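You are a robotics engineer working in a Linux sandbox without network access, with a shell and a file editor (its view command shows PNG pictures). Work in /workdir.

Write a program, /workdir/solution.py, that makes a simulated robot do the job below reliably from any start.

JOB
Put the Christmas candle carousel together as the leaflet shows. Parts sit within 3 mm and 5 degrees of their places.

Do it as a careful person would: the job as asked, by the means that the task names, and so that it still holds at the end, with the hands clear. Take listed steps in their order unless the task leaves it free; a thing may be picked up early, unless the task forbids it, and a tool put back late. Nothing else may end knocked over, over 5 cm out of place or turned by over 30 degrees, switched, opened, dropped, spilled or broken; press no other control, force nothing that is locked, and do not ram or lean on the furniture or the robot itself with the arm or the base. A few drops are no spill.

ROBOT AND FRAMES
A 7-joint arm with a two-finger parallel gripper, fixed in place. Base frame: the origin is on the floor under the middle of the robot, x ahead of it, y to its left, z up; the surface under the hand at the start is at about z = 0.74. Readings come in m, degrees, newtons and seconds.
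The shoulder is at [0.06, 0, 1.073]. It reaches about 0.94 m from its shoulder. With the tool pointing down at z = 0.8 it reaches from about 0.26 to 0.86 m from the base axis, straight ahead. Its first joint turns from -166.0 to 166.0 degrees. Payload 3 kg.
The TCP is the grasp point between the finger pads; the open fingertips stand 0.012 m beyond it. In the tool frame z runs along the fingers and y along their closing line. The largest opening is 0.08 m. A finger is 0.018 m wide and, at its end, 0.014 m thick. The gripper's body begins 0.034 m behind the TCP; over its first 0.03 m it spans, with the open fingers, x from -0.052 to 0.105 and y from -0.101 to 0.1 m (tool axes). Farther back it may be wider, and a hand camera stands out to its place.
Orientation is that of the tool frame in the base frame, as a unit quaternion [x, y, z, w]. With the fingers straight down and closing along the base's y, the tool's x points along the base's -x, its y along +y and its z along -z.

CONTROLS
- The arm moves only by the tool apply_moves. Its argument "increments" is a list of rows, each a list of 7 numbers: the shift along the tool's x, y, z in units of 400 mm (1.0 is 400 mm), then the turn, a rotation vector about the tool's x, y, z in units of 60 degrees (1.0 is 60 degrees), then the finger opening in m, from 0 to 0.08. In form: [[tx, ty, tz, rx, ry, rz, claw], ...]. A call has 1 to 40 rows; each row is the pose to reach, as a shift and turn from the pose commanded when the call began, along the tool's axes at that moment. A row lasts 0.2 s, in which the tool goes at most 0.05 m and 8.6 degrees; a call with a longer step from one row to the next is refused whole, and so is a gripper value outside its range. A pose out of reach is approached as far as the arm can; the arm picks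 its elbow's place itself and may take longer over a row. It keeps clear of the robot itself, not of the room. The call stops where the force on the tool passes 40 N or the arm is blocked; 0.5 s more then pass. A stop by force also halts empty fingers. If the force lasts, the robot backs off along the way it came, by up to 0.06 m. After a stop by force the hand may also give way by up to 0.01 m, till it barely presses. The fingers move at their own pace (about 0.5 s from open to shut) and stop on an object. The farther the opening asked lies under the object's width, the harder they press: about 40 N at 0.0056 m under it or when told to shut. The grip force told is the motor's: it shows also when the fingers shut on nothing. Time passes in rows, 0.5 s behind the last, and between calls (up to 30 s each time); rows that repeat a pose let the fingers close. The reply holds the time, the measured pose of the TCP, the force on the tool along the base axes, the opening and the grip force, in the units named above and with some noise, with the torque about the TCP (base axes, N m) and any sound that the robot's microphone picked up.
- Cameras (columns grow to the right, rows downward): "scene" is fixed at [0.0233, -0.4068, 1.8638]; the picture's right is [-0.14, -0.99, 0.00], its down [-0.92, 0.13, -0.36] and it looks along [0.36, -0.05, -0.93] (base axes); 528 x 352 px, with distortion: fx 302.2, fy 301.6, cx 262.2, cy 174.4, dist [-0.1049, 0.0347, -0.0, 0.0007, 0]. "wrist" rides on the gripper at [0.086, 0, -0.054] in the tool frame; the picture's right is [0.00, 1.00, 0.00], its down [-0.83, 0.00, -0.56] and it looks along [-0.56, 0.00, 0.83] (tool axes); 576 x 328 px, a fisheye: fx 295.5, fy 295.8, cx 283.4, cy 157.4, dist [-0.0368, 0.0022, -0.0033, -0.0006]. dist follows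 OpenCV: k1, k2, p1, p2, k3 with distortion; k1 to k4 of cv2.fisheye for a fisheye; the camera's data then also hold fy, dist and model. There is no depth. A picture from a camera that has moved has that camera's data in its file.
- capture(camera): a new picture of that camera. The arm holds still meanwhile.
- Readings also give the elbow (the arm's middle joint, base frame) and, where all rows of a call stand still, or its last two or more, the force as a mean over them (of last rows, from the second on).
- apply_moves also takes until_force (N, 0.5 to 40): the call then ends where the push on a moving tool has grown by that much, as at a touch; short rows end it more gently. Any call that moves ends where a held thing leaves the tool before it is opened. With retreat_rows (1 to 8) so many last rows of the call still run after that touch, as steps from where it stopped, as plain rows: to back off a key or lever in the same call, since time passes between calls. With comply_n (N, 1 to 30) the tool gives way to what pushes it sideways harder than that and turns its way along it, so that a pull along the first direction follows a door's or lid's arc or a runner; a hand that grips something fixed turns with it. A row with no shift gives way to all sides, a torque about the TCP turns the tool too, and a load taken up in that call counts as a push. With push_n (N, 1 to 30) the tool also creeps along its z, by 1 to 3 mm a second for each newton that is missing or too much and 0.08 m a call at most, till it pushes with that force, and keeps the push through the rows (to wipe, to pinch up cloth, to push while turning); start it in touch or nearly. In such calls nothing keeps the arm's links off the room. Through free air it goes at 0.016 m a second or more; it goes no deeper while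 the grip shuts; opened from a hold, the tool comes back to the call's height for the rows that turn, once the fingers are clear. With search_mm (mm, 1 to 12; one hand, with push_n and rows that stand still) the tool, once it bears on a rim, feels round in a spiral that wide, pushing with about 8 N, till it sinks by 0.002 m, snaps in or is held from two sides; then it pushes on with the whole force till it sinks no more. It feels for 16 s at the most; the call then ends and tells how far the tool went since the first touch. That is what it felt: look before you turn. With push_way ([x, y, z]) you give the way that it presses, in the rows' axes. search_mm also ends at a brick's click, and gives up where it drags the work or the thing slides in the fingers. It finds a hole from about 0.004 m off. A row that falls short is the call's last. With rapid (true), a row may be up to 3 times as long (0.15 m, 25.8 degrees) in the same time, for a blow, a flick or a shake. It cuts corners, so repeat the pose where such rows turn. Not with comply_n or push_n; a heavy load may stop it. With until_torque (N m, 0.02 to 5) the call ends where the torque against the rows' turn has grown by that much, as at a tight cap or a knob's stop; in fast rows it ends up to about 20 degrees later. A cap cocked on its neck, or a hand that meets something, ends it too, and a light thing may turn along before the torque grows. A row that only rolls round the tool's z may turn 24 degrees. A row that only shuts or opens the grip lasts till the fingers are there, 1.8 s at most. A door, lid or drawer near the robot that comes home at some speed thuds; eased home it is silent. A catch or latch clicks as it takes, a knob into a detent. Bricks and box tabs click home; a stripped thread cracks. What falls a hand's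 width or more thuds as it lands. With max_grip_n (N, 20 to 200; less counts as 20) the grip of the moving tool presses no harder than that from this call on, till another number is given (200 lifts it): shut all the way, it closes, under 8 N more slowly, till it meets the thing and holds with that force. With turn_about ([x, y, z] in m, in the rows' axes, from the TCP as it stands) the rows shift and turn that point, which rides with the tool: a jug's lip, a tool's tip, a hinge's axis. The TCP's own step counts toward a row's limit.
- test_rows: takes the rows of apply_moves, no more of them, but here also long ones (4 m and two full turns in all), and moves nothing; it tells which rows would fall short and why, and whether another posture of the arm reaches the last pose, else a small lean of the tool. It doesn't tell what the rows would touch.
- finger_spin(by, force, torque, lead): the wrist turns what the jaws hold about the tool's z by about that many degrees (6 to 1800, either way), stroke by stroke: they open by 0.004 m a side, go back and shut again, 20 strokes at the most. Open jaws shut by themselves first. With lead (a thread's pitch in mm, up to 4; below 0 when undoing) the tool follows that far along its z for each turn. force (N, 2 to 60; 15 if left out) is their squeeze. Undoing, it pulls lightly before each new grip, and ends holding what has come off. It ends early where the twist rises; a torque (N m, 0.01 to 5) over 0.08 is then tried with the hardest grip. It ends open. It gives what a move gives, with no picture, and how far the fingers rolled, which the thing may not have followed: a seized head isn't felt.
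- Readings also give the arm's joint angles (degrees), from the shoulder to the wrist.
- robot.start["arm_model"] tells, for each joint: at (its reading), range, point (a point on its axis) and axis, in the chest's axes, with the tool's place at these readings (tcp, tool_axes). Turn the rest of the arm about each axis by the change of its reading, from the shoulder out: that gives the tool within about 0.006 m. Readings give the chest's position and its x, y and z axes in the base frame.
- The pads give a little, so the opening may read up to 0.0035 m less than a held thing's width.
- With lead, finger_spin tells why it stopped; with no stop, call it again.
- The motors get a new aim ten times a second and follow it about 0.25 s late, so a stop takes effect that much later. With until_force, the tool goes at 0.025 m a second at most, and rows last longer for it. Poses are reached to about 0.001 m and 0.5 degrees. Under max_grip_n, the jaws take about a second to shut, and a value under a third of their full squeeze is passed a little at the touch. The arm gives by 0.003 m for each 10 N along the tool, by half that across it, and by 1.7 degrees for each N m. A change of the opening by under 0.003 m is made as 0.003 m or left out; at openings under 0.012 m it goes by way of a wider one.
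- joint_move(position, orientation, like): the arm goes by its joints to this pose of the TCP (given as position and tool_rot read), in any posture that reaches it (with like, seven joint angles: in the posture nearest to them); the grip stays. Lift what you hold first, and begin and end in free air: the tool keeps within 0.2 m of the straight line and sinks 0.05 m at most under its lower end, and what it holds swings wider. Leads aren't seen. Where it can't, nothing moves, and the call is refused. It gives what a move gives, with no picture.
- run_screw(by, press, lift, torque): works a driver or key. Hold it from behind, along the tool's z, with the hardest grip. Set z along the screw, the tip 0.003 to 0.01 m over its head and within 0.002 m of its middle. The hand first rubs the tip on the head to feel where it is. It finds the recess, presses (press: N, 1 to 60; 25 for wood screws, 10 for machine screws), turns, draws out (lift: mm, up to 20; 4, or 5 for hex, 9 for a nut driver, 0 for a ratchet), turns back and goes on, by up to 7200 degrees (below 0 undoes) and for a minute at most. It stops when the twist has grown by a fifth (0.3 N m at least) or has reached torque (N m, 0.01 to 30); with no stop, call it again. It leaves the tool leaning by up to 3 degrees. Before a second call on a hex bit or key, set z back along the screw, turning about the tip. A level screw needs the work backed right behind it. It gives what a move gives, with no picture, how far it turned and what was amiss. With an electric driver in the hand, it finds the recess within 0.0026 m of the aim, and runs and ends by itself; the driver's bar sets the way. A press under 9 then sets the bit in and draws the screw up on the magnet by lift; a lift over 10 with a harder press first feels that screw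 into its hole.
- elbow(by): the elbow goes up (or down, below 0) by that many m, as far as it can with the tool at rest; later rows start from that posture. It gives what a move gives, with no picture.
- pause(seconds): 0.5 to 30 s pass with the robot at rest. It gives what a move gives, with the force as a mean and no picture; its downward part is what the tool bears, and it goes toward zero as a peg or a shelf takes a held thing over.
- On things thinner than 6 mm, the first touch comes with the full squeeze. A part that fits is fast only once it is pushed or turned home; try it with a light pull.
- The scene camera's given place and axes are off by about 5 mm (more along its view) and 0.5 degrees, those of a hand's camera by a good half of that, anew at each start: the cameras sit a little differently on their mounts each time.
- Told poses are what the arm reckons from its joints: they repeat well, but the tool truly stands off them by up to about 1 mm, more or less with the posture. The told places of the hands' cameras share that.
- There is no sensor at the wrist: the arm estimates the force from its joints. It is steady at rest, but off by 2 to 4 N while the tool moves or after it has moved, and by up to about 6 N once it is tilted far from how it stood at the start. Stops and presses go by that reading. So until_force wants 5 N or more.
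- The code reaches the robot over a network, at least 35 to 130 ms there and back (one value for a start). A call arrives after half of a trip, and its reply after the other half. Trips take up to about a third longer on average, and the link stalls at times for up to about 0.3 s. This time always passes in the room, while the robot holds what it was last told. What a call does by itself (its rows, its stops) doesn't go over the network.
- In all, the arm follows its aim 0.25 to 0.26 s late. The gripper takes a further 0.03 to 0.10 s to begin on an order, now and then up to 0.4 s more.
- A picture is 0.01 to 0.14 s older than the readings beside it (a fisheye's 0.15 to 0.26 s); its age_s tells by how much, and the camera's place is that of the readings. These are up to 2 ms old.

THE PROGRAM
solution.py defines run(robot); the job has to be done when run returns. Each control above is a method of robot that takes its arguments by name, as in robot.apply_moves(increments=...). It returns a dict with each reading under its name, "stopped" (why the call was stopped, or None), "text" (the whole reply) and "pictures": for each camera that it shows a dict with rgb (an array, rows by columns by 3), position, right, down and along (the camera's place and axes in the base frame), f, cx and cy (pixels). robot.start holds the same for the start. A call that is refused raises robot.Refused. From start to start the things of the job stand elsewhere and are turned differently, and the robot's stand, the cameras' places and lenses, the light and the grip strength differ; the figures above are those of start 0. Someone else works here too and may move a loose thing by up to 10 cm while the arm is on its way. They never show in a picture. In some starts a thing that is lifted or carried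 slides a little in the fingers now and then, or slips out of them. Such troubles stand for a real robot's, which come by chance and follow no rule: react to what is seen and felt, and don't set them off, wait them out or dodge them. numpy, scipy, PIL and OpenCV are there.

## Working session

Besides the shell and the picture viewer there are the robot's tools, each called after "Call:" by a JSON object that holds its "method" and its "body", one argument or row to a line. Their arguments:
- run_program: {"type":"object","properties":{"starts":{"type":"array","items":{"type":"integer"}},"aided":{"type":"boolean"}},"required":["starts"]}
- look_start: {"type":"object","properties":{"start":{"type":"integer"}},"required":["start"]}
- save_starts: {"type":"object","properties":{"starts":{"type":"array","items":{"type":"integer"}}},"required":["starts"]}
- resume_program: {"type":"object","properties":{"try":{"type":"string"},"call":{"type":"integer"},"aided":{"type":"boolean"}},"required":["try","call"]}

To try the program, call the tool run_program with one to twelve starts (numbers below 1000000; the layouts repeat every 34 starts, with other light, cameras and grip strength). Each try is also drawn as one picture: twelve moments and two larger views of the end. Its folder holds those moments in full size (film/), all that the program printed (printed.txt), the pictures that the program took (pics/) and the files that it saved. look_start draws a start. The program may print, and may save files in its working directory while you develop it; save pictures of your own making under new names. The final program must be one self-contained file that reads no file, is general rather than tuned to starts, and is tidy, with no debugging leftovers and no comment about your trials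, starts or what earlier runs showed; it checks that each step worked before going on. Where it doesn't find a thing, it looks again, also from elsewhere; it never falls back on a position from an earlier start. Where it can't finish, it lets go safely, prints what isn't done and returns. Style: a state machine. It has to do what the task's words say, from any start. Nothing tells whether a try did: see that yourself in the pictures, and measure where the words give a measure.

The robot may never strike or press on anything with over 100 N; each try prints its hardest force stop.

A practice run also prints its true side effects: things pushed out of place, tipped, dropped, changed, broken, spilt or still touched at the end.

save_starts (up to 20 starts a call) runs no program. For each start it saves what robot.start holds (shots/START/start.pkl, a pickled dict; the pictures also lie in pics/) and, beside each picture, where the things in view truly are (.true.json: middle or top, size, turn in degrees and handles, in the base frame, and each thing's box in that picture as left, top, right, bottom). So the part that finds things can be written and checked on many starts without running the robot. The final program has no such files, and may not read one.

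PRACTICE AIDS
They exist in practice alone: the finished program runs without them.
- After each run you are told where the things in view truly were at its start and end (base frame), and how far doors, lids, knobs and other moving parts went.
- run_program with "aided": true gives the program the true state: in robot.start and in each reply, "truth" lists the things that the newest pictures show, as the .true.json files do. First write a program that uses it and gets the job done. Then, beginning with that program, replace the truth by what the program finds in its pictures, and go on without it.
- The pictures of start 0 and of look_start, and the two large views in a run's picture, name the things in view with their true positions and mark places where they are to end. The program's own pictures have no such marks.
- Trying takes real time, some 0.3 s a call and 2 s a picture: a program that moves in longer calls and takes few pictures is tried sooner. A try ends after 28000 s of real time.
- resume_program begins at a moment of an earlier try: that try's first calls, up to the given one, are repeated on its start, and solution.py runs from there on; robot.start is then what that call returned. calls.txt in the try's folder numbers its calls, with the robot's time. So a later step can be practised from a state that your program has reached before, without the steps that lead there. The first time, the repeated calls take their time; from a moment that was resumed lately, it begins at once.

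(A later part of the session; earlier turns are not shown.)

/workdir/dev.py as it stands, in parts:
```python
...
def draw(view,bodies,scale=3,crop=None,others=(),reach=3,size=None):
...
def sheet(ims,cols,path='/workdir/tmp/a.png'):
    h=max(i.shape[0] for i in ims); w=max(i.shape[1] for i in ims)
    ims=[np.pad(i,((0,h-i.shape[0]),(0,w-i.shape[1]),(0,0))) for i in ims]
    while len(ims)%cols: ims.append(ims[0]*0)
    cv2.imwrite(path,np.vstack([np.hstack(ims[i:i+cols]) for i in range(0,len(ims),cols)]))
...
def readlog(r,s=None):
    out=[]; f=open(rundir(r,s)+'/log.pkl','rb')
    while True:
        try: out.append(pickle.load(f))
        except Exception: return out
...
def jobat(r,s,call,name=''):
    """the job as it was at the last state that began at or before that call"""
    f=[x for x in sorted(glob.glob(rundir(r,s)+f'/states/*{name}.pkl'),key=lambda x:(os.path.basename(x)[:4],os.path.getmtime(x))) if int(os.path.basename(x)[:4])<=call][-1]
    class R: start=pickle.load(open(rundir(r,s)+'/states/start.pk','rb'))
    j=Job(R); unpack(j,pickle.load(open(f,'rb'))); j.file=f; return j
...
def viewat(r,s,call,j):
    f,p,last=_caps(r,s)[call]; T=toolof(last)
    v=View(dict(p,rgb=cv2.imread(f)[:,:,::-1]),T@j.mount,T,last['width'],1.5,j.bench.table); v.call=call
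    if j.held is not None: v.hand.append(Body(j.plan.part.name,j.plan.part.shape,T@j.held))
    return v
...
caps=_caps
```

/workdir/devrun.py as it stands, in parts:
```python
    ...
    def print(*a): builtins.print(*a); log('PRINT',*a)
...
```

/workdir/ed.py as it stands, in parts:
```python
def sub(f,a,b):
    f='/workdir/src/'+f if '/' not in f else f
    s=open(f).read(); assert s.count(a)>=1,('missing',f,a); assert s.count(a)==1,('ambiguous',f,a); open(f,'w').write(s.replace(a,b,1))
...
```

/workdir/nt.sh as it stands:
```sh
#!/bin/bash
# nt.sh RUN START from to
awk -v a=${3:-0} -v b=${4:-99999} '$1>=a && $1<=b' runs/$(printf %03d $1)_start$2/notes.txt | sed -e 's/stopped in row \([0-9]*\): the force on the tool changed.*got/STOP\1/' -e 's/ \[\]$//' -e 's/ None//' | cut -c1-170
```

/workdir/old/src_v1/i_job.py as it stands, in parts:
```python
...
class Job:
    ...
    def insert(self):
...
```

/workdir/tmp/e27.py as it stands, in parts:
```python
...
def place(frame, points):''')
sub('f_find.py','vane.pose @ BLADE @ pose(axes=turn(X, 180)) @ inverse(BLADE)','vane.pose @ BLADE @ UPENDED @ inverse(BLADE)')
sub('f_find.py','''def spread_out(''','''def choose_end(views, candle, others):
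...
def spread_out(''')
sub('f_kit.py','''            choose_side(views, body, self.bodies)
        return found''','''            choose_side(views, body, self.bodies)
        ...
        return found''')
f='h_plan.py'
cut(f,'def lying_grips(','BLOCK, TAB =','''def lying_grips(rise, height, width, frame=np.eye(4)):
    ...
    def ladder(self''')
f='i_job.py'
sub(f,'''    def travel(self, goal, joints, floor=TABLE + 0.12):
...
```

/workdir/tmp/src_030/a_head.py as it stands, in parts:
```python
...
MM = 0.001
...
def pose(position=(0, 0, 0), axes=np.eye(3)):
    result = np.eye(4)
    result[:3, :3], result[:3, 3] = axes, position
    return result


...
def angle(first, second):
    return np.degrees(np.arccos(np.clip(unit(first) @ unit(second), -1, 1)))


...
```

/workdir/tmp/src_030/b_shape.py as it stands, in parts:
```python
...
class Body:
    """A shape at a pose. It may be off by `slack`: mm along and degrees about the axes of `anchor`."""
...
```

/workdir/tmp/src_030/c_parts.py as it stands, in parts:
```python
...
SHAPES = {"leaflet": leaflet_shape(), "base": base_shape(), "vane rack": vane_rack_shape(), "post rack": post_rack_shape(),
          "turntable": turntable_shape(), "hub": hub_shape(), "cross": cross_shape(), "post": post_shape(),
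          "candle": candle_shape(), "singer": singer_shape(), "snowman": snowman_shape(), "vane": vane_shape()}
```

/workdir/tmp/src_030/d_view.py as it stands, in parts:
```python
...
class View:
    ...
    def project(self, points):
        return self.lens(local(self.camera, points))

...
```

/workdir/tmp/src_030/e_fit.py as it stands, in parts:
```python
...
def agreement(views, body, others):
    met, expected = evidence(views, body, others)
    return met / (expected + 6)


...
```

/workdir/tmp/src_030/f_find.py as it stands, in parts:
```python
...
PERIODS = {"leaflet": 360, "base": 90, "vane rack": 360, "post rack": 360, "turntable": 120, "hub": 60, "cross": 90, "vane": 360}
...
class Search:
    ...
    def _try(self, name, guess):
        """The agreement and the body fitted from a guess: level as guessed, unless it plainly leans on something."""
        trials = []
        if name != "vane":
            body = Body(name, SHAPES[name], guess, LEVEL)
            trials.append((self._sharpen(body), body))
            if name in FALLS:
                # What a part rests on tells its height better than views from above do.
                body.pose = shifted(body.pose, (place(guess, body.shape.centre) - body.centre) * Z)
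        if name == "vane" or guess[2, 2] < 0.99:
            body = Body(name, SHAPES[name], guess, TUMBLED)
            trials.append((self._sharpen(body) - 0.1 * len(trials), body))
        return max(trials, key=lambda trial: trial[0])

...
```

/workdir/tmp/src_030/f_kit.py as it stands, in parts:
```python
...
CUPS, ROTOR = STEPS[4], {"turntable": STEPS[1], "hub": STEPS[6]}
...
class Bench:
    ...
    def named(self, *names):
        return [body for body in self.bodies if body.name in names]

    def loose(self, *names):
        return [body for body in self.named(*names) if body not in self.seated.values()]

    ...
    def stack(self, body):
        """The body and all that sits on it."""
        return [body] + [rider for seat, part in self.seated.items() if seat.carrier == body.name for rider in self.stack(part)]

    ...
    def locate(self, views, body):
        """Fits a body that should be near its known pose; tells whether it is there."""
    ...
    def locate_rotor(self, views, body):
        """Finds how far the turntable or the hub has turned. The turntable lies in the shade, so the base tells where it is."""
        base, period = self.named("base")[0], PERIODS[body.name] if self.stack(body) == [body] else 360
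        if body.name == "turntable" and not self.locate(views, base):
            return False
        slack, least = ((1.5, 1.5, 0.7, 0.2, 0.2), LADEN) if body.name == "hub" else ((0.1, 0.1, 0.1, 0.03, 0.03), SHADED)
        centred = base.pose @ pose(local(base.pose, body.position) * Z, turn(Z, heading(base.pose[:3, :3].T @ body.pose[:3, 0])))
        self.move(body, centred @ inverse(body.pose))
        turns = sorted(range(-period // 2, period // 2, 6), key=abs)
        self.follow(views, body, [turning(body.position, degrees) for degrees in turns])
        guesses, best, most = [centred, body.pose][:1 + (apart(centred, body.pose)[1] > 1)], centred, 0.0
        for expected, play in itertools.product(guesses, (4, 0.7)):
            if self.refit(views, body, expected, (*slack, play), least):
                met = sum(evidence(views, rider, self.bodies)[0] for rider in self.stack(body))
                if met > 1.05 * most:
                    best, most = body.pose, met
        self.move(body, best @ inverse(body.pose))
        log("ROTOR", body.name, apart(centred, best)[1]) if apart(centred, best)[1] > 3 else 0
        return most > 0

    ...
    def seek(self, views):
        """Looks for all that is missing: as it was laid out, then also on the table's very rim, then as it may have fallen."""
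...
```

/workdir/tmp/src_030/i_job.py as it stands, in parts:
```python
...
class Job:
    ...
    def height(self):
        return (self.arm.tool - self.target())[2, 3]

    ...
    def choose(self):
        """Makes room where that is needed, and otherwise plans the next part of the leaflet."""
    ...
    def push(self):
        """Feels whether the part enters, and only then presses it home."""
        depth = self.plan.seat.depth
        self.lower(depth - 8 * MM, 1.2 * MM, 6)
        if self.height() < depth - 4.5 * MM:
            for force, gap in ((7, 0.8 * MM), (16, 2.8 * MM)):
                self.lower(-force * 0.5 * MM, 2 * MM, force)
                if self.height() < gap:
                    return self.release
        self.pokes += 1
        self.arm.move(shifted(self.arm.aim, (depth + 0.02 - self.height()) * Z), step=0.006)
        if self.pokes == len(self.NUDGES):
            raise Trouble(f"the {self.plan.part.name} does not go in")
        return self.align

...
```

Call:
{"method": "run_program", "body": {
  "starts": [120,113,119,5,14,22,31,40],
  "aided": true
}}

```text
start 120: the program ran to its end; ended at 1683 s after 1015 calls; force stops 0; side effects: none; picture: runs/030_start120/film.png
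truly, at the start (base frame, m): carousel base middle [0.506, 0.28, 0.777], turned -49.0 degrees; carousel turntable middle [0.591, 0.01, 0.814], turned 147.0 degrees; snowman figure middle [0.854, 0.013, 0.766], turned -35.0 degrees; carol singer figure middle [0.644, -0.078, 0.769], turned 157.0 degrees; carol singer figure middle [0.786, 0.227, 0.769], turned 68.0 degrees; carousel post middle [0.679, 0.18, 0.805], turned -38.0 degrees; small candle middle [0.644, 0.137, 0.782], turned -38.0 degrees; carousel post middle [0.718, 0.149, 0.805], turned -38.0 degrees; small candle middle [0.683, 0.106, 0.782], turned -38.0 degrees; carousel post middle [0.757, 0.118, 0.805], turned -38.0 degrees; small candle middle [0.723, 0.075, 0.782], turned -38.0 degrees; carousel post middle [0.797, 0.087, 0.805], turned -38.0 degrees; small candle middle [0.762, 0.043, 0.782], turned -38.0 degrees; carousel cross middle [0.113, 0.465, 0.745], turned -85.0 degrees; fan hub middle [0.193, 0.329, 0.751], turned -157.0 degrees; fan vane middle [0.348, 0.648, 0.747], turned 141.0 degrees
truly, at the end (base frame, m): carousel base middle [0.506, 0.28, 0.777], turned -49.0 degrees; carousel turntable middle [0.506, 0.28, 0.836], turned 25.0 degrees; snowman figure middle [0.523, 0.304, 0.794], turned 123.0 degrees; carol singer figure middle [0.519, 0.253, 0.797], turned -118.0 degrees; carousel post middle [0.444, 0.285, 0.817], turned 160.0 degrees; small candle middle [0.452, 0.343, 0.794], turned 96.0 degrees; carousel post middle [0.501, 0.218, 0.817], turned -108.0 degrees; carousel post middle [0.568, 0.275, 0.817], turned -67.0 degrees; small candle middle [0.569, 0.334, 0.794], turned 6.0 degrees; carousel post middle [0.511, 0.342, 0.817], turned 20.0 degrees; small candle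 middle [0.443, 0.226, 0.794], turned -157.0 degrees; carousel cross middle [0.507, 0.28, 0.868], turned -139.0 degrees; fan hub middle [0.506, 0.28, 0.908], turned 160.0 degrees; fan vane middle [0.456, 0.238, 0.919], turned -140.0 degrees; fan vane middle [0.567, 0.257, 0.919], turned -20.0 degrees; fan vane middle [0.556, 0.322, 0.919], turned 40.0 degrees
carry: stopped in row 2: the held thing left the tool; the commanded pose is now the measured one
recover: the vane has left the fingers
align: the turntable is slipping out
align: dropped
carry: dropped
recover: the hub has left the fingers
carry: dropped
recover: the vane has left the fingers
pick: stopped in row 4: the held thing left the tool; the commanded pose is now the measured one
recover: the vane has left the fingers
seated 20 real 1806 cpu 198

start 113: the program ran to its end; ended at 1388 s after 818 calls; force stops 0; side effects: none; picture: runs/030_start113/film.png
truly, at the start (base frame, m): carousel base middle [0.487, 0.339, 0.777], turned -44.0 degrees; carousel turntable middle [0.553, 0.07, 0.814], turned -152.0 degrees; snowman figure middle [0.324, 0.262, 0.766], turned 119.0 degrees; carol singer figure middle [0.478, 0.151, 0.769], turned -89.0 degrees; carol singer figure middle [0.639, 0.134, 0.769], turned -102.0 degrees; carousel post middle [0.735, 0.289, 0.805], turned -54.0 degrees; small candle middle [0.69, 0.256, 0.782], turned -54.0 degrees; carousel post middle [0.765, 0.249, 0.805], turned -54.0 degrees; small candle middle [0.719, 0.216, 0.782], turned -54.0 degrees; carousel post middle [0.794, 0.209, 0.805], turned -54.0 degrees; small candle middle [0.749, 0.176, 0.782], turned -54.0 degrees; carousel post middle [0.824, 0.168, 0.805], turned -54.0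 degrees; small candle middle [0.779, 0.135, 0.782], turned -54.0 degrees; carousel cross middle [0.15, 0.5, 0.745], turned -35.0 degrees; fan hub middle [0.298, 0.408, 0.751], turned -130.0 degrees; fan vane middle [0.142, 0.78, 0.747], turned -125.0 degrees
truly, at the end (base frame, m): carousel base middle [0.487, 0.339, 0.777], turned -44.0 degrees; carousel turntable middle [0.488, 0.338, 0.836], turned 151.0 degrees; snowman figure middle [0.502, 0.365, 0.794], turned -167.0 degrees; carol singer figure middle [0.503, 0.313, 0.797], turned -159.0 degrees; carol singer figure middle [0.457, 0.338, 0.797], turned 157.0 degrees; carousel post middle [0.425, 0.337, 0.817], turned -28.0 degrees; small candle middle [0.428, 0.396, 0.794], turned 85.0 degrees; carousel post middle [0.489, 0.276, 0.817], turned -103.0 degrees; carousel post middle [0.55, 0.34, 0.817], turned -64.0 degrees; small candle middle [0.43, 0.279, 0.794], turned 168.0 degrees; carousel post middle [0.486, 0.401, 0.817], turned 20.0 degrees; small candle middle [0.544, 0.398, 0.794], turned 16.0 degrees; carousel cross middle [0.488, 0.339, 0.868], turned -134.0 degrees; fan hub middle [0.487, 0.338, 0.908], turned 165.0 degrees; fan vane middle [0.47, 0.401, 0.919], turned 105.0 degrees; fan vane middle [0.424, 0.355, 0.919], turned 165.0 degrees
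carry: dropped
recover: the vane has left the fingers
carry: dropped
recover: the post has left the fingers
align: dropped
carry: dropped
recover: the candle has left the fingers
carry: dropped
recover: the vane has left the fingers
seated 20 real 1511 cpu 160

start 119: the program ran to its end; ended at 1610 s after 948 calls; force stops 2, the hardest at 42 N; side effects: none; picture: runs/030_start119/film.png
truly, at the start (base frame, m): carousel base middle [0.482, 0.36, 0.777], turned -46.0 degrees; carousel turntable middle [0.526, 0.119, 0.814], turned 155.0 degrees; snowman figure middle [0.628, 0.147, 0.766], turned -136.0 degrees; carol singer figure middle [0.4, 0.206, 0.769], turned 172.0 degrees; carol singer figure middle [0.689, 0.032, 0.769], turned 83.0 degrees; carousel post middle [0.699, 0.318, 0.805], turned -64.0 degrees; small candle middle [0.649, 0.293, 0.782], turned -64.0 degrees; carousel post middle [0.721, 0.273, 0.805], turned -64.0 degrees; small candle middle [0.671, 0.248, 0.782], turned -64.0 degrees; carousel post middle [0.743, 0.229, 0.805], turned -64.0 degrees; small candle middle [0.693, 0.204, 0.782], turned -64.0 degrees; carousel post middle [0.766, 0.184, 0.805], turned -64.0 degrees; small candle middle [0.715, 0.159, 0.782], turned -64.0 degrees; carousel cross middle [0.13, 0.572, 0.745], turned 154.0 degrees; fan hub middle [0.305, 0.263, 0.751], turned 27.0 degrees; fan vane middle [0.215, 0.834, 0.747], turned -122.0 degrees
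truly, at the end (base frame, m): carousel base middle [0.482, 0.36, 0.777], turned -46.0 degrees; carousel turntable middle [0.482, 0.36, 0.836], turned 18.0 degrees; carol singer figure middle [0.453, 0.366, 0.797], turned -10.0 degrees; carol singer figure middle [0.491, 0.332, 0.797], turned 25.0 degrees; carousel post middle [0.42, 0.36, 0.817], turned 126.0 degrees; small candle middle [0.424, 0.419, 0.794], turned 59.0 degrees; carousel post middle [0.483, 0.422, 0.817], turned 18.0 degrees; small candle middle [0.423, 0.302, 0.794], turned -174.0 degrees; carousel post middle [0.482, 0.298, 0.818], turned -147.0 degrees; small candle middle [0.54, 0.301, 0.794], turned -81.0 degrees; carousel post middle [0.545, 0.36, 0.817], turned 1.0 degrees; small candle middle [0.541, 0.418, 0.794], turned 9.0 degrees; carousel cross middle [0.482, 0.36, 0.868], turned 44.0 degrees; fan hub middle [0.482, 0.36, 0.909], turned 50.0 degrees; fan vane middle [0.44, 0.311, 0.92], turned -130.0 degrees; fan vane middle [0.494, 0.392, 0.819], turned -107.0 degrees
set_down: dropped
recover: the vane has left the fingers
carry: dropped
recover: the candle has left the fingers
align: dropped
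align: dropped
recover: the vane has left the fingers
approach: the vane is not where it was
approach: the vane is not where it was
carry: dropped
recover: the vane has left the fingers
choose: there is no way to handle the vane
choose: there is no way to handle the vane
choose: there is no way to handle the vane
choose: there is no way to handle the vane
choose: there is no way to handle the vane
choose: there is no way to handle the vane
choose: there is no way to handle the vane
choose: there is no way to handle the vane
choose: there is no way to handle the vane
Not done: 1 x vane on the hub
seated 19 real 1772 cpu 254

start 5: the program ran to its end; ended at 1397 s after 806 calls; force stops 0; side effects: none; picture: runs/030_start5/film.png
truly, at the start (base frame, m): carousel base middle [0.446, 0.31, 0.777], turned -43.0 degrees; carousel turntable middle [0.529, 0.027, 0.814], turned 70.0 degrees; snowman figure middle [0.601, -0.066, 0.766], turned 117.0 degrees; carol singer figure middle [0.821, 0.09, 0.769], turned -168.0 degrees; carol singer figure middle [0.668, 0.018, 0.769], turned 162.0 degrees; carousel post middle [0.664, 0.261, 0.805], turned -41.0 degrees; small candle middle [0.627, 0.219, 0.782], turned -41.0 degrees; carousel post middle [0.701, 0.228, 0.805], turned -41.0 degrees; small candle middle [0.664, 0.186, 0.782], turned -41.0 degrees; carousel post middle [0.739, 0.196, 0.805], turned -41.0 degrees; small candle middle [0.702, 0.153, 0.782], turned -41.0 degrees; carousel post middle [0.777, 0.163, 0.805], turned -41.0 degrees; small candle middle [0.74, 0.12, 0.782], turned -41.0 degrees; carousel cross middle [0.161, 0.471, 0.745], turned 141.0 degrees; fan hub middle [0.538, 0.442, 0.751], turned -83.0 degrees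; fan vane middle [0.1, 0.6, 0.749], turned 70.0 degrees
truly, at the end (base frame, m): carousel base middle [0.446, 0.31, 0.777], turned -43.0 degrees; carousel turntable middle [0.446, 0.31, 0.836], turned 32.0 degrees; snowman figure middle [0.462, 0.285, 0.794], turned 92.0 degrees; carol singer figure middle [0.46, 0.337, 0.797], turned -21.0 degrees; carol singer figure middle [0.416, 0.309, 0.797], turned 40.0 degrees; carousel post middle [0.383, 0.308, 0.817], turned 142.0 degrees; small candle middle [0.389, 0.25, 0.794], turned -25.0 degrees; carousel post middle [0.448, 0.248, 0.817], turned -98.0 degrees; carousel post middle [0.443, 0.372, 0.817], turned 20.0 degrees; small candle middle [0.502, 0.371, 0.794], turned 7.0 degrees; carousel post middle [0.508, 0.313, 0.817], turned -3.0 degrees; small candle middle [0.385, 0.367, 0.794], turned -88.0 degrees; carousel cross middle [0.446, 0.31, 0.868], turned 47.0 degrees; fan hub middle [0.446, 0.31, 0.908], turned -75.0 degrees; fan vane middle [0.492, 0.357, 0.919], turned 45.0 degrees; fan vane middle [0.4, 0.264, 0.919], turned -135.0 degrees
align: dropped
align: dropped
recover: the hub has left the fingers
align: dropped
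recover: the vane has left the fingers
carry: dropped
recover: the vane has left the fingers
seated 20 real 1525 cpu 154

start 14: the program ran to its end; ended at 1427 s after 821 calls; force stops 0; side effects: none; picture: runs/030_start14/film.png
truly, at the start (base frame, m): carousel base middle [0.462, 0.388, 0.777], turned -58.0 degrees; carousel turntable middle [0.425, 0.146, 0.814], turned -66.0 degrees; snowman figure middle [0.362, 0.241, 0.766], turned -164.0 degrees; carol singer figure middle [0.536, -0.024, 0.769], turned -31.0 degrees; carol singer figure middle [0.541, 0.071, 0.769], turned -165.0 degrees; carousel post middle [0.673, 0.312, 0.805], turned -74.0 degrees; small candle middle [0.619, 0.297, 0.782], turned -74.0 degrees; carousel post middle [0.687, 0.264, 0.805], turned -74.0 degrees; small candle middle [0.633, 0.249, 0.782], turned -74.0 degrees; carousel post middle [0.7, 0.216, 0.805], turned -74.0 degrees; small candle middle [0.646, 0.201, 0.782], turned -74.0 degrees; carousel post middle [0.714, 0.168, 0.805], turned -74.0 degrees; small candle middle [0.66, 0.153, 0.782], turned -74.0 degrees; carousel cross middle [0.114, 0.512, 0.745], turned 124.0 degrees; fan hub middle [0.228, 0.414, 0.751], turned -122.0 degrees; fan vane middle [0.189, 0.727, 0.762], turned 45.0 degrees
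truly, at the end (base frame, m): carousel base middle [0.462, 0.388, 0.777], turned -58.0 degrees; carousel turntable middle [0.462, 0.388, 0.836], turned 136.0 degrees; snowman figure middle [0.483, 0.41, 0.794], turned -65.0 degrees; carol singer figure middle [0.471, 0.359, 0.797], turned -74.0 degrees; carol singer figure middle [0.433, 0.395, 0.797], turned 34.0 degrees; small candle middle [0.418, 0.459, 0.794], turned 10.0 degrees; carousel post middle [0.476, 0.449, 0.817], turned -95.0 degrees; small candle middle [0.393, 0.344, 0.794], turned -179.0 degrees; carousel post middle [0.449, 0.328, 0.817], turned 128.0 degrees; small candle middle [0.533, 0.433, 0.794], turned -2.0 degrees; carousel post middle [0.402, 0.402, 0.817], turned 97.0 degrees; small candle middle [0.507, 0.319, 0.794], turned -91.0 degrees; carousel cross middle [0.463, 0.389, 0.868], turned 122.0 degrees; fan hub middle [0.463, 0.388, 0.908], turned -119.0 degrees; fan vane middle [0.397, 0.387, 0.919], turned -179.0 degrees; fan vane middle [0.528, 0.389, 0.919], turned 1.0 degrees
pick: stopped in row 5: the held thing left the tool; the commanded pose is now the measured one
recover: the snowman has left the fingers
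carry: dropped
recover: the candle has left the fingers
align: the hub or its seat has turned
reconsider: list index out of range
reconsider: list index out of range
approach: the hub is not where it was
seated 20 real 1589 cpu 171

start 22: the program ran to its end; ended at 854 s after 512 calls; force stops 0; side effects: none; picture: runs/030_start22/film.png
truly, at the start (base frame, m): carousel base middle [0.451, 0.373, 0.777], turned -36.0 degrees; carousel turntable middle [0.508, 0.148, 0.814], turned -91.0 degrees; snowman figure middle [0.611, 0.011, 0.766], turned -34.0 degrees; carol singer figure middle [0.336, 0.21, 0.769], turned 139.0 degrees; carol singer figure middle [0.719, -0.029, 0.769], turned -15.0 degrees; carousel post middle [0.626, 0.262, 0.805], turned -11.0 degrees; small candle middle [0.615, 0.207, 0.782], turned -11.0 degrees; carousel post middle [0.675, 0.252, 0.805], turned -11.0 degrees; small candle middle [0.664, 0.197, 0.782], turned -11.0 degrees; carousel post middle [0.724, 0.242, 0.805], turned -11.0 degrees; small candle middle [0.713, 0.187, 0.782], turned -11.0 degrees; carousel post middle [0.773, 0.232, 0.805], turned -11.0 degrees; small candle middle [0.762, 0.177, 0.782], turned -11.0 degrees; carousel cross middle [0.099, 0.509, 0.745], turned -58.0 degrees; fan hub middle [0.253, 0.25, 0.751], turned 74.0 degrees; fan vane middle [0.259, 0.805, 0.747], turned -170.0 degrees
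truly, at the end (base frame, m): carousel base middle [0.451, 0.373, 0.777], turned -36.0 degrees; carousel turntable middle [0.451, 0.373, 0.836], turned 130.0 degrees; snowman figure middle [0.473, 0.392, 0.794], turned 2.0 degrees; carol singer figure middle [0.456, 0.344, 0.797], turned 45.0 degrees; carol singer figure middle [0.422, 0.384, 0.797], turned -161.0 degrees; carousel post middle [0.389, 0.364, 0.818], turned 17.0 degrees; small candle middle [0.615, 0.207, 0.782], turned -11.0 degrees; carousel post middle [0.46, 0.312, 0.817], turned -77.0 degrees; small candle middle [0.664, 0.197, 0.782], turned -11.0 degrees; carousel post middle [0.512, 0.383, 0.817], turned 4.0 degrees; small candle middle [0.713, 0.187, 0.782], turned -11.0 degrees; carousel post middle [0.441, 0.435, 0.817], turned 45.0 degrees; small candle middle [0.762, 0.177, 0.782], turned -11.0 degrees; carousel cross middle [0.16, 0.507, 0.757], turned -69.0 degrees; fan hub middle [0.253, 0.25, 0.751], turned 74.0 degrees; fan vane middle [0.259, 0.805, 0.747], turned -170.0 degrees
carry: dropped
recover: the singer has left the fingers
align: dropped
recover: the snowman has left the fingers
carry: dropped
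recover: the post has left the fingers
carry: the held thing left the tool; the commanded pose is now the measured one
recover: the cross has left the fingers
approach: the cross is not where it was
approach: the cross is not where it was
approach: the cross is not where it was
approach: the cross is not where it was
approach: the cross is not where it was
approach: the cross is not where it was
approach: the cross is not where it was
Not done: 1 x cross on the base
Not done: 4 x candle on the base
Not done: 1 x hub on the turntable
Not done: 6 x vane on the hub
seated 8 real 923 cpu 155

start 31: the program ran to its end; ended at 3096 s after 1854 calls; force stops 0; side effects: none; picture: runs/030_start31/film.png
truly, at the start (base frame, m): carousel base middle [0.517, 0.266, 0.777], turned -41.0 degrees; carousel turntable middle [0.47, 0.039, 0.814], turned -76.0 degrees; snowman figure middle [0.59, -0.102, 0.766], turned -166.0 degrees; carol singer figure middle [0.748, 0.235, 0.769], turned -67.0 degrees; carol singer figure middle [0.613, -0.059, 0.769], turned 37.0 degrees; carousel post middle [0.668, 0.118, 0.805], turned -58.0 degrees; small candle middle [0.62, 0.089, 0.782], turned -58.0 degrees; carousel post middle [0.694, 0.076, 0.805], turned -58.0 degrees; small candle middle [0.646, 0.046, 0.782], turned -58.0 degrees; carousel post middle [0.72, 0.033, 0.805], turned -58.0 degrees; small candle middle [0.673, 0.004, 0.782], turned -58.0 degrees; carousel post middle [0.747, -0.009, 0.805], turned -58.0 degrees; small candle middle [0.699, -0.039, 0.782], turned -58.0 degrees; carousel cross middle [0.182, 0.439, 0.745], turned -25.0 degrees; fan hub middle [0.228, 0.315, 0.751], turned 131.0 degrees; fan vane middle [0.266, 0.762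, 0.747], turned -157.0 degrees
truly, at the end (base frame, m): carousel base middle [0.517, 0.266, 0.777], turned -41.0 degrees; carousel turntable middle [0.517, 0.266, 0.836], turned 133.0 degrees; snowman figure middle [0.524, 0.236, 0.794], turned 168.0 degrees; carol singer figure middle [0.539, 0.287, 0.797], turned 35.0 degrees; carol singer figure middle [0.488, 0.275, 0.797], turned -68.0 degrees; carousel post middle [0.455, 0.262, 0.817], turned 93.0 degrees; small candle middle [0.462, 0.204, 0.794], turned 176.0 degrees; carousel post middle [0.579, 0.27, 0.817], turned 1.0 degrees; small candle middle [0.455, 0.321, 0.794], turned 105.0 degrees; carousel post middle [0.522, 0.204, 0.817], turned -86.0 degrees; small candle middle [0.58, 0.212, 0.794], turned -71.0 degrees; carousel post middle [0.513, 0.328, 0.817], turned 20.0 degrees; small candle middle [0.572, 0.329, 0.794], turned 5.0 degrees; carousel cross middle [0.517, 0.266, 0.868], turned -131.0 degrees; fan hub middle [0.517, 0.266, 0.909], turned 68.0 degrees; fan vane middle [0.542, 0.327, 0.916], turned 68.0 degrees
release: the post does not plainly sit
carry: dropped
recover: the candle has left the fingers
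release: the candle does not plainly sit
align: dropped
carry: dropped
recover: the vane has left the fingers
release: the vane does not plainly sit
approach: the arm finds no clear way
approach: the arm finds no clear way
push: the vane does not go in
push: the vane does not go in
push: the vane does not go in
approach: the vane is not where it was
push: the vane does not go in
push: the vane does not go in
choose: there is no way to handle the vane
choose: there is no way to handle the vane
choose: there is no way to handle the vane
choose: there is no way to handle the vane
choose: there is no way to handle the vane
choose: there is no way to handle the vane
choose: there is no way to handle the vane
choose: there is no way to handle the vane
choose: there is no way to handle the vane
Not done: 1 x vane on the hub
seated 19 real 4447 cpu 571

start 40: the program ran to its end; ended at 1423 s after 894 calls; force stops 0; side effects: none; picture: runs/030_start40/film.png
truly, at the start (base frame, m): carousel base middle [0.537, 0.307, 0.777], turned 134.0 degrees; carousel turntable middle [0.374, 0.214, 0.814], turned -133.0 degrees; snowman figure middle [0.617, 0.039, 0.766], turned -30.0 degrees; carol singer figure middle [0.593, 0.119, 0.769], turned 34.0 degrees; carol singer figure middle [0.901, 0.061, 0.769], turned 60.0 degrees; carousel post middle [0.755, 0.242, 0.805], turned -43.0 degrees; small candle middle [0.716, 0.201, 0.782], turned -43.0 degrees; carousel post middle [0.791, 0.207, 0.805], turned -43.0 degrees; small candle middle [0.753, 0.166, 0.782], turned -43.0 degrees; carousel post middle [0.828, 0.173, 0.805], turned -43.0 degrees; small candle middle [0.789, 0.132, 0.782], turned -43.0 degrees; carousel post middle [0.864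, 0.139, 0.805], turned -43.0 degrees; small candle middle [0.826, 0.098, 0.782], turned -43.0 degrees; carousel cross middle [0.249, 0.474, 0.745], turned 137.0 degrees; fan hub middle [0.278, 0.305, 0.751], turned -162.0 degrees; fan vane middle [0.112, 0.535, 0.747], turned 85.0 degrees
truly, at the end (base frame, m): carousel base middle [0.537, 0.308, 0.777], turned 134.0 degrees; carousel turntable middle [0.537, 0.308, 0.836], turned 143.0 degrees; snowman figure middle [0.549, 0.28, 0.794], turned -104.0 degrees; carol singer figure middle [0.507, 0.311, 0.797], turned -152.0 degrees; carol singer figure middle [0.555, 0.332, 0.797], turned -129.0 degrees; carousel post middle [0.538, 0.37, 0.817], turned 86.0 degrees; small candle middle [0.477, 0.25, 0.794], turned 179.0 degrees; carousel post middle [0.536, 0.245, 0.817], turned -127.0 degrees; small candle middle [0.596, 0.365, 0.794], turned 8.0 degrees; carousel post middle [0.599, 0.307, 0.817], turned 18.0 degrees; small candle middle [0.48, 0.367, 0.794], turned -91.0 degrees; carousel post middle [0.475, 0.309, 0.817], turned -66.0 degrees; small candle middle [0.595, 0.248, 0.794], turned 111.0 degrees; carousel cross middle [0.538, 0.307, 0.868], turned 134.0 degrees; fan hub middle [0.537, 0.308, 0.908], turned 157.0 degrees; fan vane middle [0.53, 0.373, 0.919], turned 97.0 degrees
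align: dropped
recover: the snowman has left the fingers
carry: dropped
recover: the singer has left the fingers
carry: dropped
recover: the post has left the fingers
carry: dropped
recover: the candle has left the fingers
carry: dropped
recover: the vane has left the fingers
seated 20 real 1622 cpu 159
```

```bash
cd /workdir && ./nt.sh 30 22 340 420 | grep -v "lower\|locate base\|locate turntable\|confirm " | cut -c1-150 | tail -n +1 | grep -A22 "PLAN cross" | head -30; echo; ./nt.sh 30 14 | grep -B9 -A16 "hub or its seat" | grep -v "locate base\|confirm " | cut -c1-150; grep -A12 -m1 "list index" runs/030_start14/notes.txt | cut -c1-150 | tail -9
```

```text
372 PLAN cross [0.161 0.506 0.758] 0.75 seat [-38.00 0.00 14.00] lean -0.00 roll 0.00 [79 16 0 141 -0 23 -167] [47 13 0 123 0 44 -52]
377 locate cross [-0.75 -0.18 -4.44] [-0.01 0.66 -2.19] 0.41
377 PRINT approach: the cross is not where it was
387 missing {'cross': 1}
387 PLAN cross [0.161 0.507 0.753] 0.93 seat [-0.00 -38.00 14.00] lean -0.00 roll 0.00 [79 20 -4 135 3 25 95] [47 13 0 124 0 44 -52]
392 locate cross [2.02 -1.98 -6.58] [-0.05 0.13 -4.16] 0.30
392 PRINT approach: the cross is not where it was
402 missing {'cross': 1}
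402 PLAN cross [0.160 0.506 0.753] 0.94 seat [0.00 38.00 14.00] lean -0.00 roll 0.00 [82 22 0 132 -0 27 -73] [47 13 0 124 0 44 -52]
407 locate cross [-1.49 3.83 -3.33] [-0.03 0.12 3.83] 0.33
407 PRINT approach: the cross is not where it was
417 missing {'cross': 1}

517 grasp 54.00 [-0.27 0.22 -0.69] [0.01 0.19 0.16] [0.46 1.00 0.13]
520 hold [0.40 0.17 0.56] [-0.05 -0.28 0.16] [0.47 0.94 0.00 0.00 0.00] foot [0.32 0.17 0.54] 54.00
524 locate turntable [-0.04 0.02 -0.03] [-0.02 0.01 121.69] 0.93
524 locate turntable [-0.01 -0.01 0.01] [-0.01 0.00 -1.68] 0.93
524 locate turntable [-0.03 -0.05 0.00] [0.03 -0.08 -118.36] 0.92
524 locate turntable [-0.01 -0.00 0.00] [0.00 0.00 -1.65] 0.93
524 ROTOR turntable 120.00
524 hold [0.00 -0.00 0.00] [-0.00 -0.00 0.00] [0.91 0.00 0.00 0.00 0.00] foot [0.00 -0.00 0.00] 54.00
524 PRINT align: the hub or its seat has turned
532 locate turntable [0.13 -0.17 0.03] [0.03 -0.01 -118.25] 0.93
532 locate turntable [-0.00 -0.00 -0.01] [-0.00 -0.00 -1.74] 0.93
532 locate turntable [-0.02 -0.02 0.01] [-0.04 0.01 121.61] 0.93
532 locate turntable [-0.00 -0.00 -0.01] [-0.00 -0.00 -1.62] 0.93
532 ROTOR turntable 121.62
534 hold [0.00 -0.00 0.00] [-0.00 -0.00 0.00] [0.92 0.00 0.00 0.00 0.00] foot [0.00 -0.00 -0.00] 54.00
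534 PRINT reconsider: list index out of range
534  last):
  File "solution.py", line 2161, in state
    return inner()
  File "solution.py", line 2080, in reconsider
    plan = self.planner.best([part], self.planner.seat_goals(seats), hold)
                                     ~~~~~~~~~~~~~~~~~~~~~~~^^^^^^^
  File "solution.py", line 1527, in seat_goals
    later = self.turn_costs(name, carrier.pose @ seats[0].frame, ROTOR[name])
  File "solution.py", line 1496, in turn_costs
    relief = self.relief(self.bench.stack(self.bench.named(name)[0]), [Body(name, SHAPES[name], frame)])
```

```bash
cd /workdir && ./nt.sh 30 31 | grep -n "PRINT\|DROP\|SEATED\|UNSEAT\|INSEAT\|ROTOR\|GONE" | cut -d: -f2- | cut -c1-70 | sed -n '14,62p' | paste - - | column -t -s$'\t'; ./nt.sh 30 31 | grep -B1 "plainly" | cut -c1-120
```

```text
249 confirm post [1.26 -0.06 -0.49] [-0.22 -0.47 0.06] 0.51 0.53 False
249 PRINT release: the post does not plainly sit
--
433 confirm candle [-0.10 0.18 1.45] [0.27 1.60 -0.00] 0.50 0.51 False
433 PRINT release: the candle does not plainly sit
--
721 UNSEAT vane
721 PRINT release: the vane does not plainly sitbash: column: command not found
```

```bash
cd /workdir && python3 - <<'E'
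from ed import *
sub('f_kit.py','''        base, period = self.named("base")[0], PERIODS[body.name] if self.stack(body) == [body] else 360
''','''        base = self.named("base")[0]
        period = PERIODS[body.name] if len({seat in self.seated for seat in ROTOR[body.name]}) == 1 else 360
''')
sub('h_plan.py','''        relief = self.relief(self.bench.stack(self.bench.named(name)[0]), [Body(name, SHAPES[name], frame)])
''','''        riders = [rider for body in self.bench.named(name) for rider in self.bench.stack(body)]
        relief = self.relief(riders, [Body(name, SHAPES[name], frame)])
''')
sub('f_find.py','''        if name == "vane" or guess[2, 2] < 0.99:''','''        if name in ("vane", "cross") or guess[2, 2] < 0.99:''')
E
python3 - <<'E'
import sys; sys.path.insert(0,'/workdir')
from dev import *
r,s,z=30,22,372
j=jobat(r,s,z,'choose'); b=j.bench; p=b.loose('cross')[0]; b.bodies.remove(p)
V=[viewat(r,s,c,j) for c in caps(r,s) if c<=z][-2:]; b.seek(V); q=b.bodies[-1]
print(q.name,q.centre,angle(q.pose[:3,2],Z).round(1),round(agreement(V,q,b.bodies),2))
W=[viewat(r,s,377,j)]; b.locate(W,q); ims=[draw(W[0],[q],crop='auto',others=b.bodies,size=380)]
j.choose()
for c in (721,):
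    j=jobat(30,31,c,'recover'); v=viewat(30,31,c,j); ims.append(draw(v,[],1.15))
sheet(ims,2)
E
./nt.sh 30 31 640 1200| grep "PRINT\|DROP\|SEATED\|UNSEAT\|INSEAT\|ROTOR\|GONE\|PLAN" | cut -c1-62 | head -36 | paste - - ; ./nt.sh 30 31 705 721 | cut -c1-120
```

```text
cross [0.161  0.5076 0.7564] 10.4 0.87
locate cross [-1.02 -0.74 0.21] [-0.35 0.07 -0.08] 0.85
PLAN cross [0.160 0.507 0.757] 1.00 seat [0.00 38.00 14.00] lean -0.00 roll 0.00 [92 20 -9 139 -13 14 -59] [47 13 0 123 0 44 -52]
664 PLAN vane [0.052 0.518 0.748] 2.01 seat [22.00 0.00 13.80]	693 SEATED vane pokes 0 -54.26
693 PLAN vane [0.312 0.361 0.748] 3.75 seat [22.00 0.00 15.80]	721 UNSEAT vane
721 PRINT release: the vane does not plainly sit	730 GONE vane [0.517 0.331 0.922]
730 PLAN vane [0.277 0.249 0.747] 4.52 seat [22.00 0.00 13.80]	731 PRINT approach: the arm finds no clear way
739 PLAN vane [0.277 0.249 0.747] 4.83 seat [22.00 0.00 13.80]	740 PRINT approach: the arm finds no clear way
748 GONE vane [0.620 0.323 0.758]	773 PLAN vane [0.276 0.247 0.741] 7.17 TABLE [13.83 -6.22 19.9
802 GONE vane [0.024 0.801 0.756]	802 PLAN vane [0.051 0.542 0.749] 3.08 seat [22.00 0.00 13.80]
899 PRINT push: the vane does not go in	908 ROTOR hub 3.33
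908 GONE vane [0.680 0.303 0.758]	910 PLAN vane [0.443 0.356 1.122] 1.53 TABLE [23.73 -0.30 7.97
926 GONE vane [0.582 0.337 0.759]	926 PLAN vane [0.044 0.555 0.755] 6.30 TABLE [22.00 -7.00 6.80
955 GONE vane [0.701 0.293 0.753]	955 PLAN vane [0.044 0.537 0.748] 2.37 seat [22.00 0.00 13.80]
984 SEATED vane pokes 0 -54.26	984 PLAN vane [0.172 0.403 0.753] 24.72 TABLE [22.00 -0.00 -3.
1013 PLAN vane [0.113 0.483 0.755] 24.49 TABLE [0.00 0.00 -16.	1042 PLAN vane [0.092 0.502 0.754] 13.43 TABLE [0.00 0.00 -16.
1072 PLAN vane [0.099 0.510 0.753] 6.36 TABLE [22.00 -7.00 6.8	1101 PLAN vane [0.091 0.499 0.747] 2.49 seat [22.00 0.00 13.80
1199 PRINT push: the vane does not go in	
706 hold [0.56 -0.12 -1.61] [0.09 -2.03 0.37] [0.66 0.74 0.73 0.00 0.00] foot [-0.05 -0.01 -0.86] 11.20
711 locate hub [0.13 -0.29 1.57] [0.90 0.62 0.30] 0.84
711 locate hub [-0.00 -0.00 0.00] [-0.01 0.00 -0.01] 0.84
711 hold [-0.34 0.10 -0.01] [-0.01 1.32 0.35] [0.58 0.74 0.75 0.00 0.00] foot [0.02 0.23 -0.50] 11.20
714 locate hub [-0.10 -0.09 -0.10] [1.35 1.10 0.08] 0.73
714 locate hub [-0.00 -0.00 0.00] [0.00 -0.00 0.00] 0.73
714 hold [-0.074 0.189 0.712] [-0.04 -1.02 -0.51] [0.76 0.78 0.78 0.00 0.00] foot [-0.351 0.011 1.089] 11.20
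716 lower 6 [0.45 0.01 11.43] [-1.10 1.30 5.30] False
717 lower 7 [0.55 2.51 -0.27] [-2.00 5.40 5.10] False
721 locate hub [0.42 0.81 -0.33] [0.40 0.76 -1.07] 0.76
721 locate hub [0.00 -0.01 0.03] [-0.01 -0.01 0.02] 0.76
721 confirm vane [-0.10 -1.39 2.93] [-11.71 0.22 0.40] 0.21 0.29 False
721 UNSEAT vane
721 PRINT release: the vane does not plainly sit
```

View /workdir/tmp/a.png

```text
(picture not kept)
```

```bash
cd /workdir && python3 - <<'E'
import sys; sys.path.insert(0,'/workdir')
from dev import *
for it in readlog(30,31):
    if 714<=it[3]<=719 and isinstance(it[2],dict) and 'position' in it[2]:
        r=it[2]; print(it[3],it[0],np.round(r['position'],4),np.round(r['contact_force'],1),np.round(r['moment'],2),r['width'],r['stopped'],len(it[1].get('increments',[])))
j=jobat(30,31,715,'push'); v=viewat(30,31,714,j); hub=j.bench.named('hub')[0]
c=v.project(hub.centre+0.012*Z); 
sheet([draw(v,[hub,v.hand[-1]],3.2,(c[0]-95,c[1]-60,c[0]+95,c[1]+110),others=j.bench.bodies),draw(v,[],3.2,(c[0]-95,c[1]-60,c[0]+95,c[1]+110))],2)
E
grep -h -B4 "SEATED vane" runs/02[3-5]_*/notes.txt runs/030_*/notes.txt >/dev/null; cat tmp/q3.py | head -30
```

```text
715 apply_moves [0.5167 0.303  0.9573] [-2.   0.3  0.2] [-0.08 -0.23 -0.11] 0.0112 None 3
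716 apply_moves [0.5169 0.3036 0.9499] [-1.1  1.3  5.3] [-0.15 -0.02  0.06] 0.0112 None 10
717 apply_moves [0.517  0.3061 0.9382] [-2.   5.4  5.1] [-0.16 -0.18  0.07] 0.0116 None 6
718 apply_moves [0.517  0.306  0.9383] [-1.1 -0.4 -0.8] [ 0.   -0.14  0.12] 0.0216 None 4
719 apply_moves [0.5171 0.3031 0.9952] [-1.   1.2 -0.1] [-0.21 -0.16 -0.03] 0.0216 None 4
import glob,re,collections,numpy as np,sys
U=collections.defaultdict(list); P=collections.defaultdict(list); N=collections.Counter()
for r in sys.argv[1:]:
  for d in sorted(glob.glob(f'runs/{int(r):03d}_start*')):
    low=[];conf=None
    for l in open(d+'/notes.txt'):
        w=l.split()
        if len(w)<2: continue
        if w[1]=='lower':
            v=re.findall(r'-?\d+\.\d+',l)
            if w[2]=='6': low=[]
            low.append((int(w[2]),float(v[2])))
        if w[1]=='confirm': conf=(float(w[-3]),float(w[-2]))
        if w[1]=='SEATED':
            U[w[2]].append((conf[0],d[5:].replace('_start','/')+':'+w[0])); N[w[2],low[-1][0]]+=1
            if low[-1][0]>7: P[w[2]].append((d[5:].replace('_start','/')+':'+w[0],[round(h,1) for _,h in low]))
for n,v in U.items():
    v.sort(); print(n,len(v),np.percentile([a for a,_ in v],[5,25,50]).round(2),v[:4])
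print(sorted(N.items()))
for n,v in P.items(): print(n,len(v),sorted(v,key=lambda x:-x[1][1])[:8])
```

View /workdir/tmp/a.png

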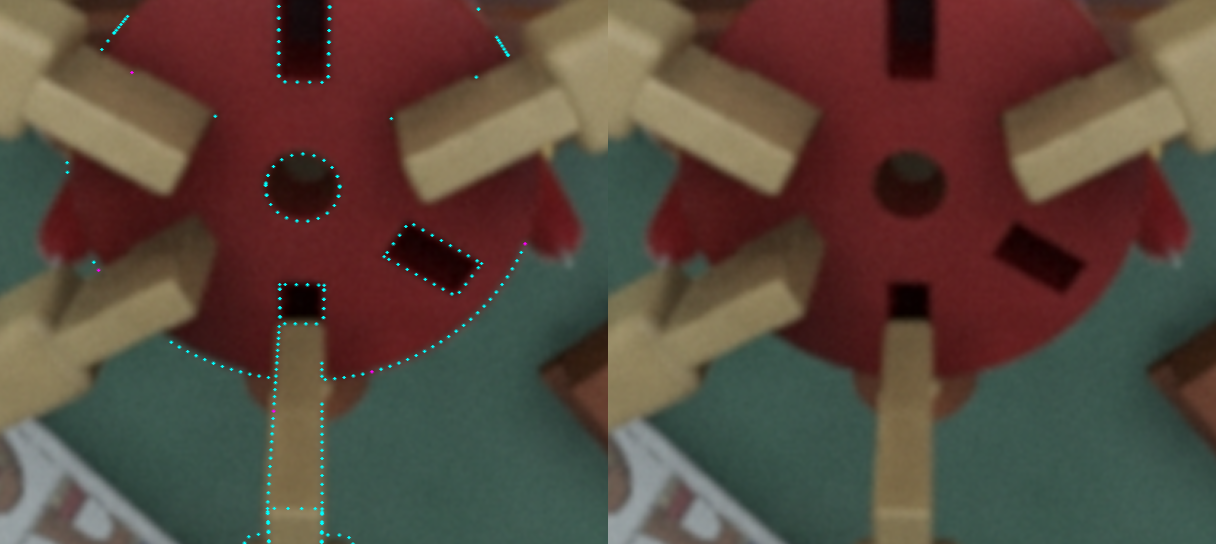

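```bash
cd /workdir && cat > tmp/q5.py <<'E'
import glob,re,collections,numpy as np,sys
H=collections.defaultdict(list)
for r in sys.argv[1:]:
  for d in sorted(glob.glob(f'runs/{int(r):03d}_start*')):
    name=None; cur=None
    for l in open(d+'/notes.txt'):
        w=l.split()
        if len(w)<2: continue
        if d.endswith('030_start31') and w[0].isdigit() and int(w[0])>730: break
        if w[1]=='PLAN': name=w[2]
        if w[1]=='lower' and name:
            v=list(map(float,re.findall(r'-?\d+\.\d+',l)))
            if w[2]=='6': cur=dict(h=v[2],f=v[5],stop=w[-1],at=d[5:].replace('_start','/')+':'+w[0],later=[],seat=seat); H[name].append(cur)
            else: cur['later'].append((round(v[2],1),round(float(np.hypot(v[0],v[1])),1)))
        if w[1]=='PLAN': seat='seat' in w
for n,v in H.items():
    v=[x for x in v if x['seat']]; a=np.array([x['h'] for x in v if x['later']]); b=np.array([x['h'] for x in v if not x['later']])
    print(n,len(a),'entered',np.percentile(a,[0,50,90,97,100]).round(1),'poked',len(b),np.sort(b).round(1)[:12])
    for x in sorted([x for x in v if x['later']],key=lambda x:-x['h'])[:9 if n=='vane' else 2]: print('     ',x['at'],x['h'],x['f'],x['stop'],x['later'])
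E
python3 tmp/q5.py 23 24 25 28 30
```

```text
vane 286 entered [ 7.4  8.1  8.5  8.6 11.4] poked 77 [11.7 11.8 11.9 11.9 11.9 12.  12.  12.2 12.5 12.6 12.6 12.6]
      030/31:716 11.43 5.3 False [(-0.3, 2.6)]
      030/120:689 10.2 2.9 False [(0.2, 0.3)]
      025/52:547 9.47 4.9 False [(8.6, 0.7), (-1.1, 1.6)]
      023/55:669 8.8 1.9 False [(-0.2, 0.7)]
      024/36:611 8.76 0.7 False [(0.2, 1.3)]
      024/44:538 8.75 1.0 False [(0.6, 0.7)]
      025/51:649 8.75 2.4 False [(-3.1, 0.3)]
      025/81:609 8.66 1.9 False [(-0.4, 1.0)]
      024/45:503 8.61 1.8 False [(0.4, 0.4)]
turntable 52 entered [43.4 44.2 44.5 44.6 45. ] poked 0 []
      024/49:79 45.0 -3.3 False [(-1.4, 0.5)]
      023/43:51 44.65 0.4 False [(-0.7, 0.4)]
singer 101 entered [0.8 1.4 1.9 2.  2.3] poked 6 [ 9.7  9.8 10.4 10.4 10.4 10.4]
      024/47:129 2.34 -0.3 False [(-0.2, 0.2)]
      023/43:111 2.12 -0.9 False [(0.5, 0.5)]
snowman 49 entered [0.9 1.5 1.8 1.9 2. ] poked 6 [10.4 10.4 10.4 10.4 10.7 10.8]
      025/67:168 1.96 2.2 False [(0.1, 0.5)]
      025/42:155 1.92 2.9 False [(0.3, 0.6)]
post 195 entered [6.9 7.7 8.1 8.2 8.5] poked 0 []
      024/47:340 8.47 1.0 False [(-0.3, 0.5)]
      030/22:215 8.36 -0.4 False [(-0.6, 0.1)]
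cross 47 entered [5.3 5.9 6.2 6.4 6.5] poked 0 []
      024/44:364 6.53 1.4 False [(-1.3, 0.7)]
      023/29:346 6.44 -0.5 False [(-1.1, 0.3)]
candle 187 entered [6.1 6.9 7.3 7.5 9.6] poked 17 [10.6 11.  11.6 12.8 12.9 13.  14.  18.4 18.7 19.7 19.7 19.9]
      025/39:458 9.62 2.1 True [(9.6, 0.8), (9.1, 1.4), (-1.4, 1.8)]
      023/22:448 7.56 -0.1 False [(0.4, 0.7)]
hub 46 entered [6.  6.3 6.6 6.8 6.8] poked 0 []
      023/24:550 6.85 0.7 False [(0.8, 0.9)]
      024/45:474 6.81 -0.5 False [(1.3, 0.7), (1.0, 1.5)]
```

```bash
cd /workdir && python3 - <<'E'
from ed import *
sub('i_job.py','if self.height() < depth - 4.5 * MM:','if self.height() < depth - 6.3 * MM:')
E
for d in runs/02[3458]_start* runs/030_start*; do x=$(grep "SEATED" $d/notes.txt | awk '$5>0{printf "%s@%s:%s ",$3,$1,$5}'); [ -n "$x" ] && echo "${d#runs/} $x $(grep -c 'does not go in' $d/notes.txt)"; done
```

```text
023_start22 vane@573:1  0
023_start23 candle@403:1  0
023_start24 snowman@133:4  0
023_start26 vane@639:4 vane@736:4  0
023_start27 vane@522:2 vane@560:1  0
023_start29 vane@599:2  0
023_start30 vane@517:1 vane@618:2  0
023_start31 candle@476:1 vane@654:4  0
023_start32 vane@523:2 vane@703:8  0
023_start35 singer@146:2 vane@811:4 vane@872:4  1
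023_start43 candle@446:2 vane@596:1  0
024_start46 candle@462:1  0
024_start49 vane@574:1  0
024_start50 vane@604:2 vane@642:1 vane@688:2  0
025_start39 candle@465:2 vane@629:2 vane@721:1  0
025_start42 vane@604:1  0
025_start52 vane@553:1  0
025_start53 vane@579:3  0
025_start59 vane@680:1  0
025_start67 vane@643:2  0
025_start96 vane@633:2 vane@734:1 vane@780:2  0
028_start103 snowman@202:2 vane@684:2  0
028_start104 vane@656:4  0
028_start107 vane@695:1  0
030_start113 vane@644:1  0
030_start120 vane@694:1  0
030_start14 singer@149:4 vane@727:1  0
030_start40 vane@723:2 vane@887:2  0
030_start5 vane@740:1  0
```

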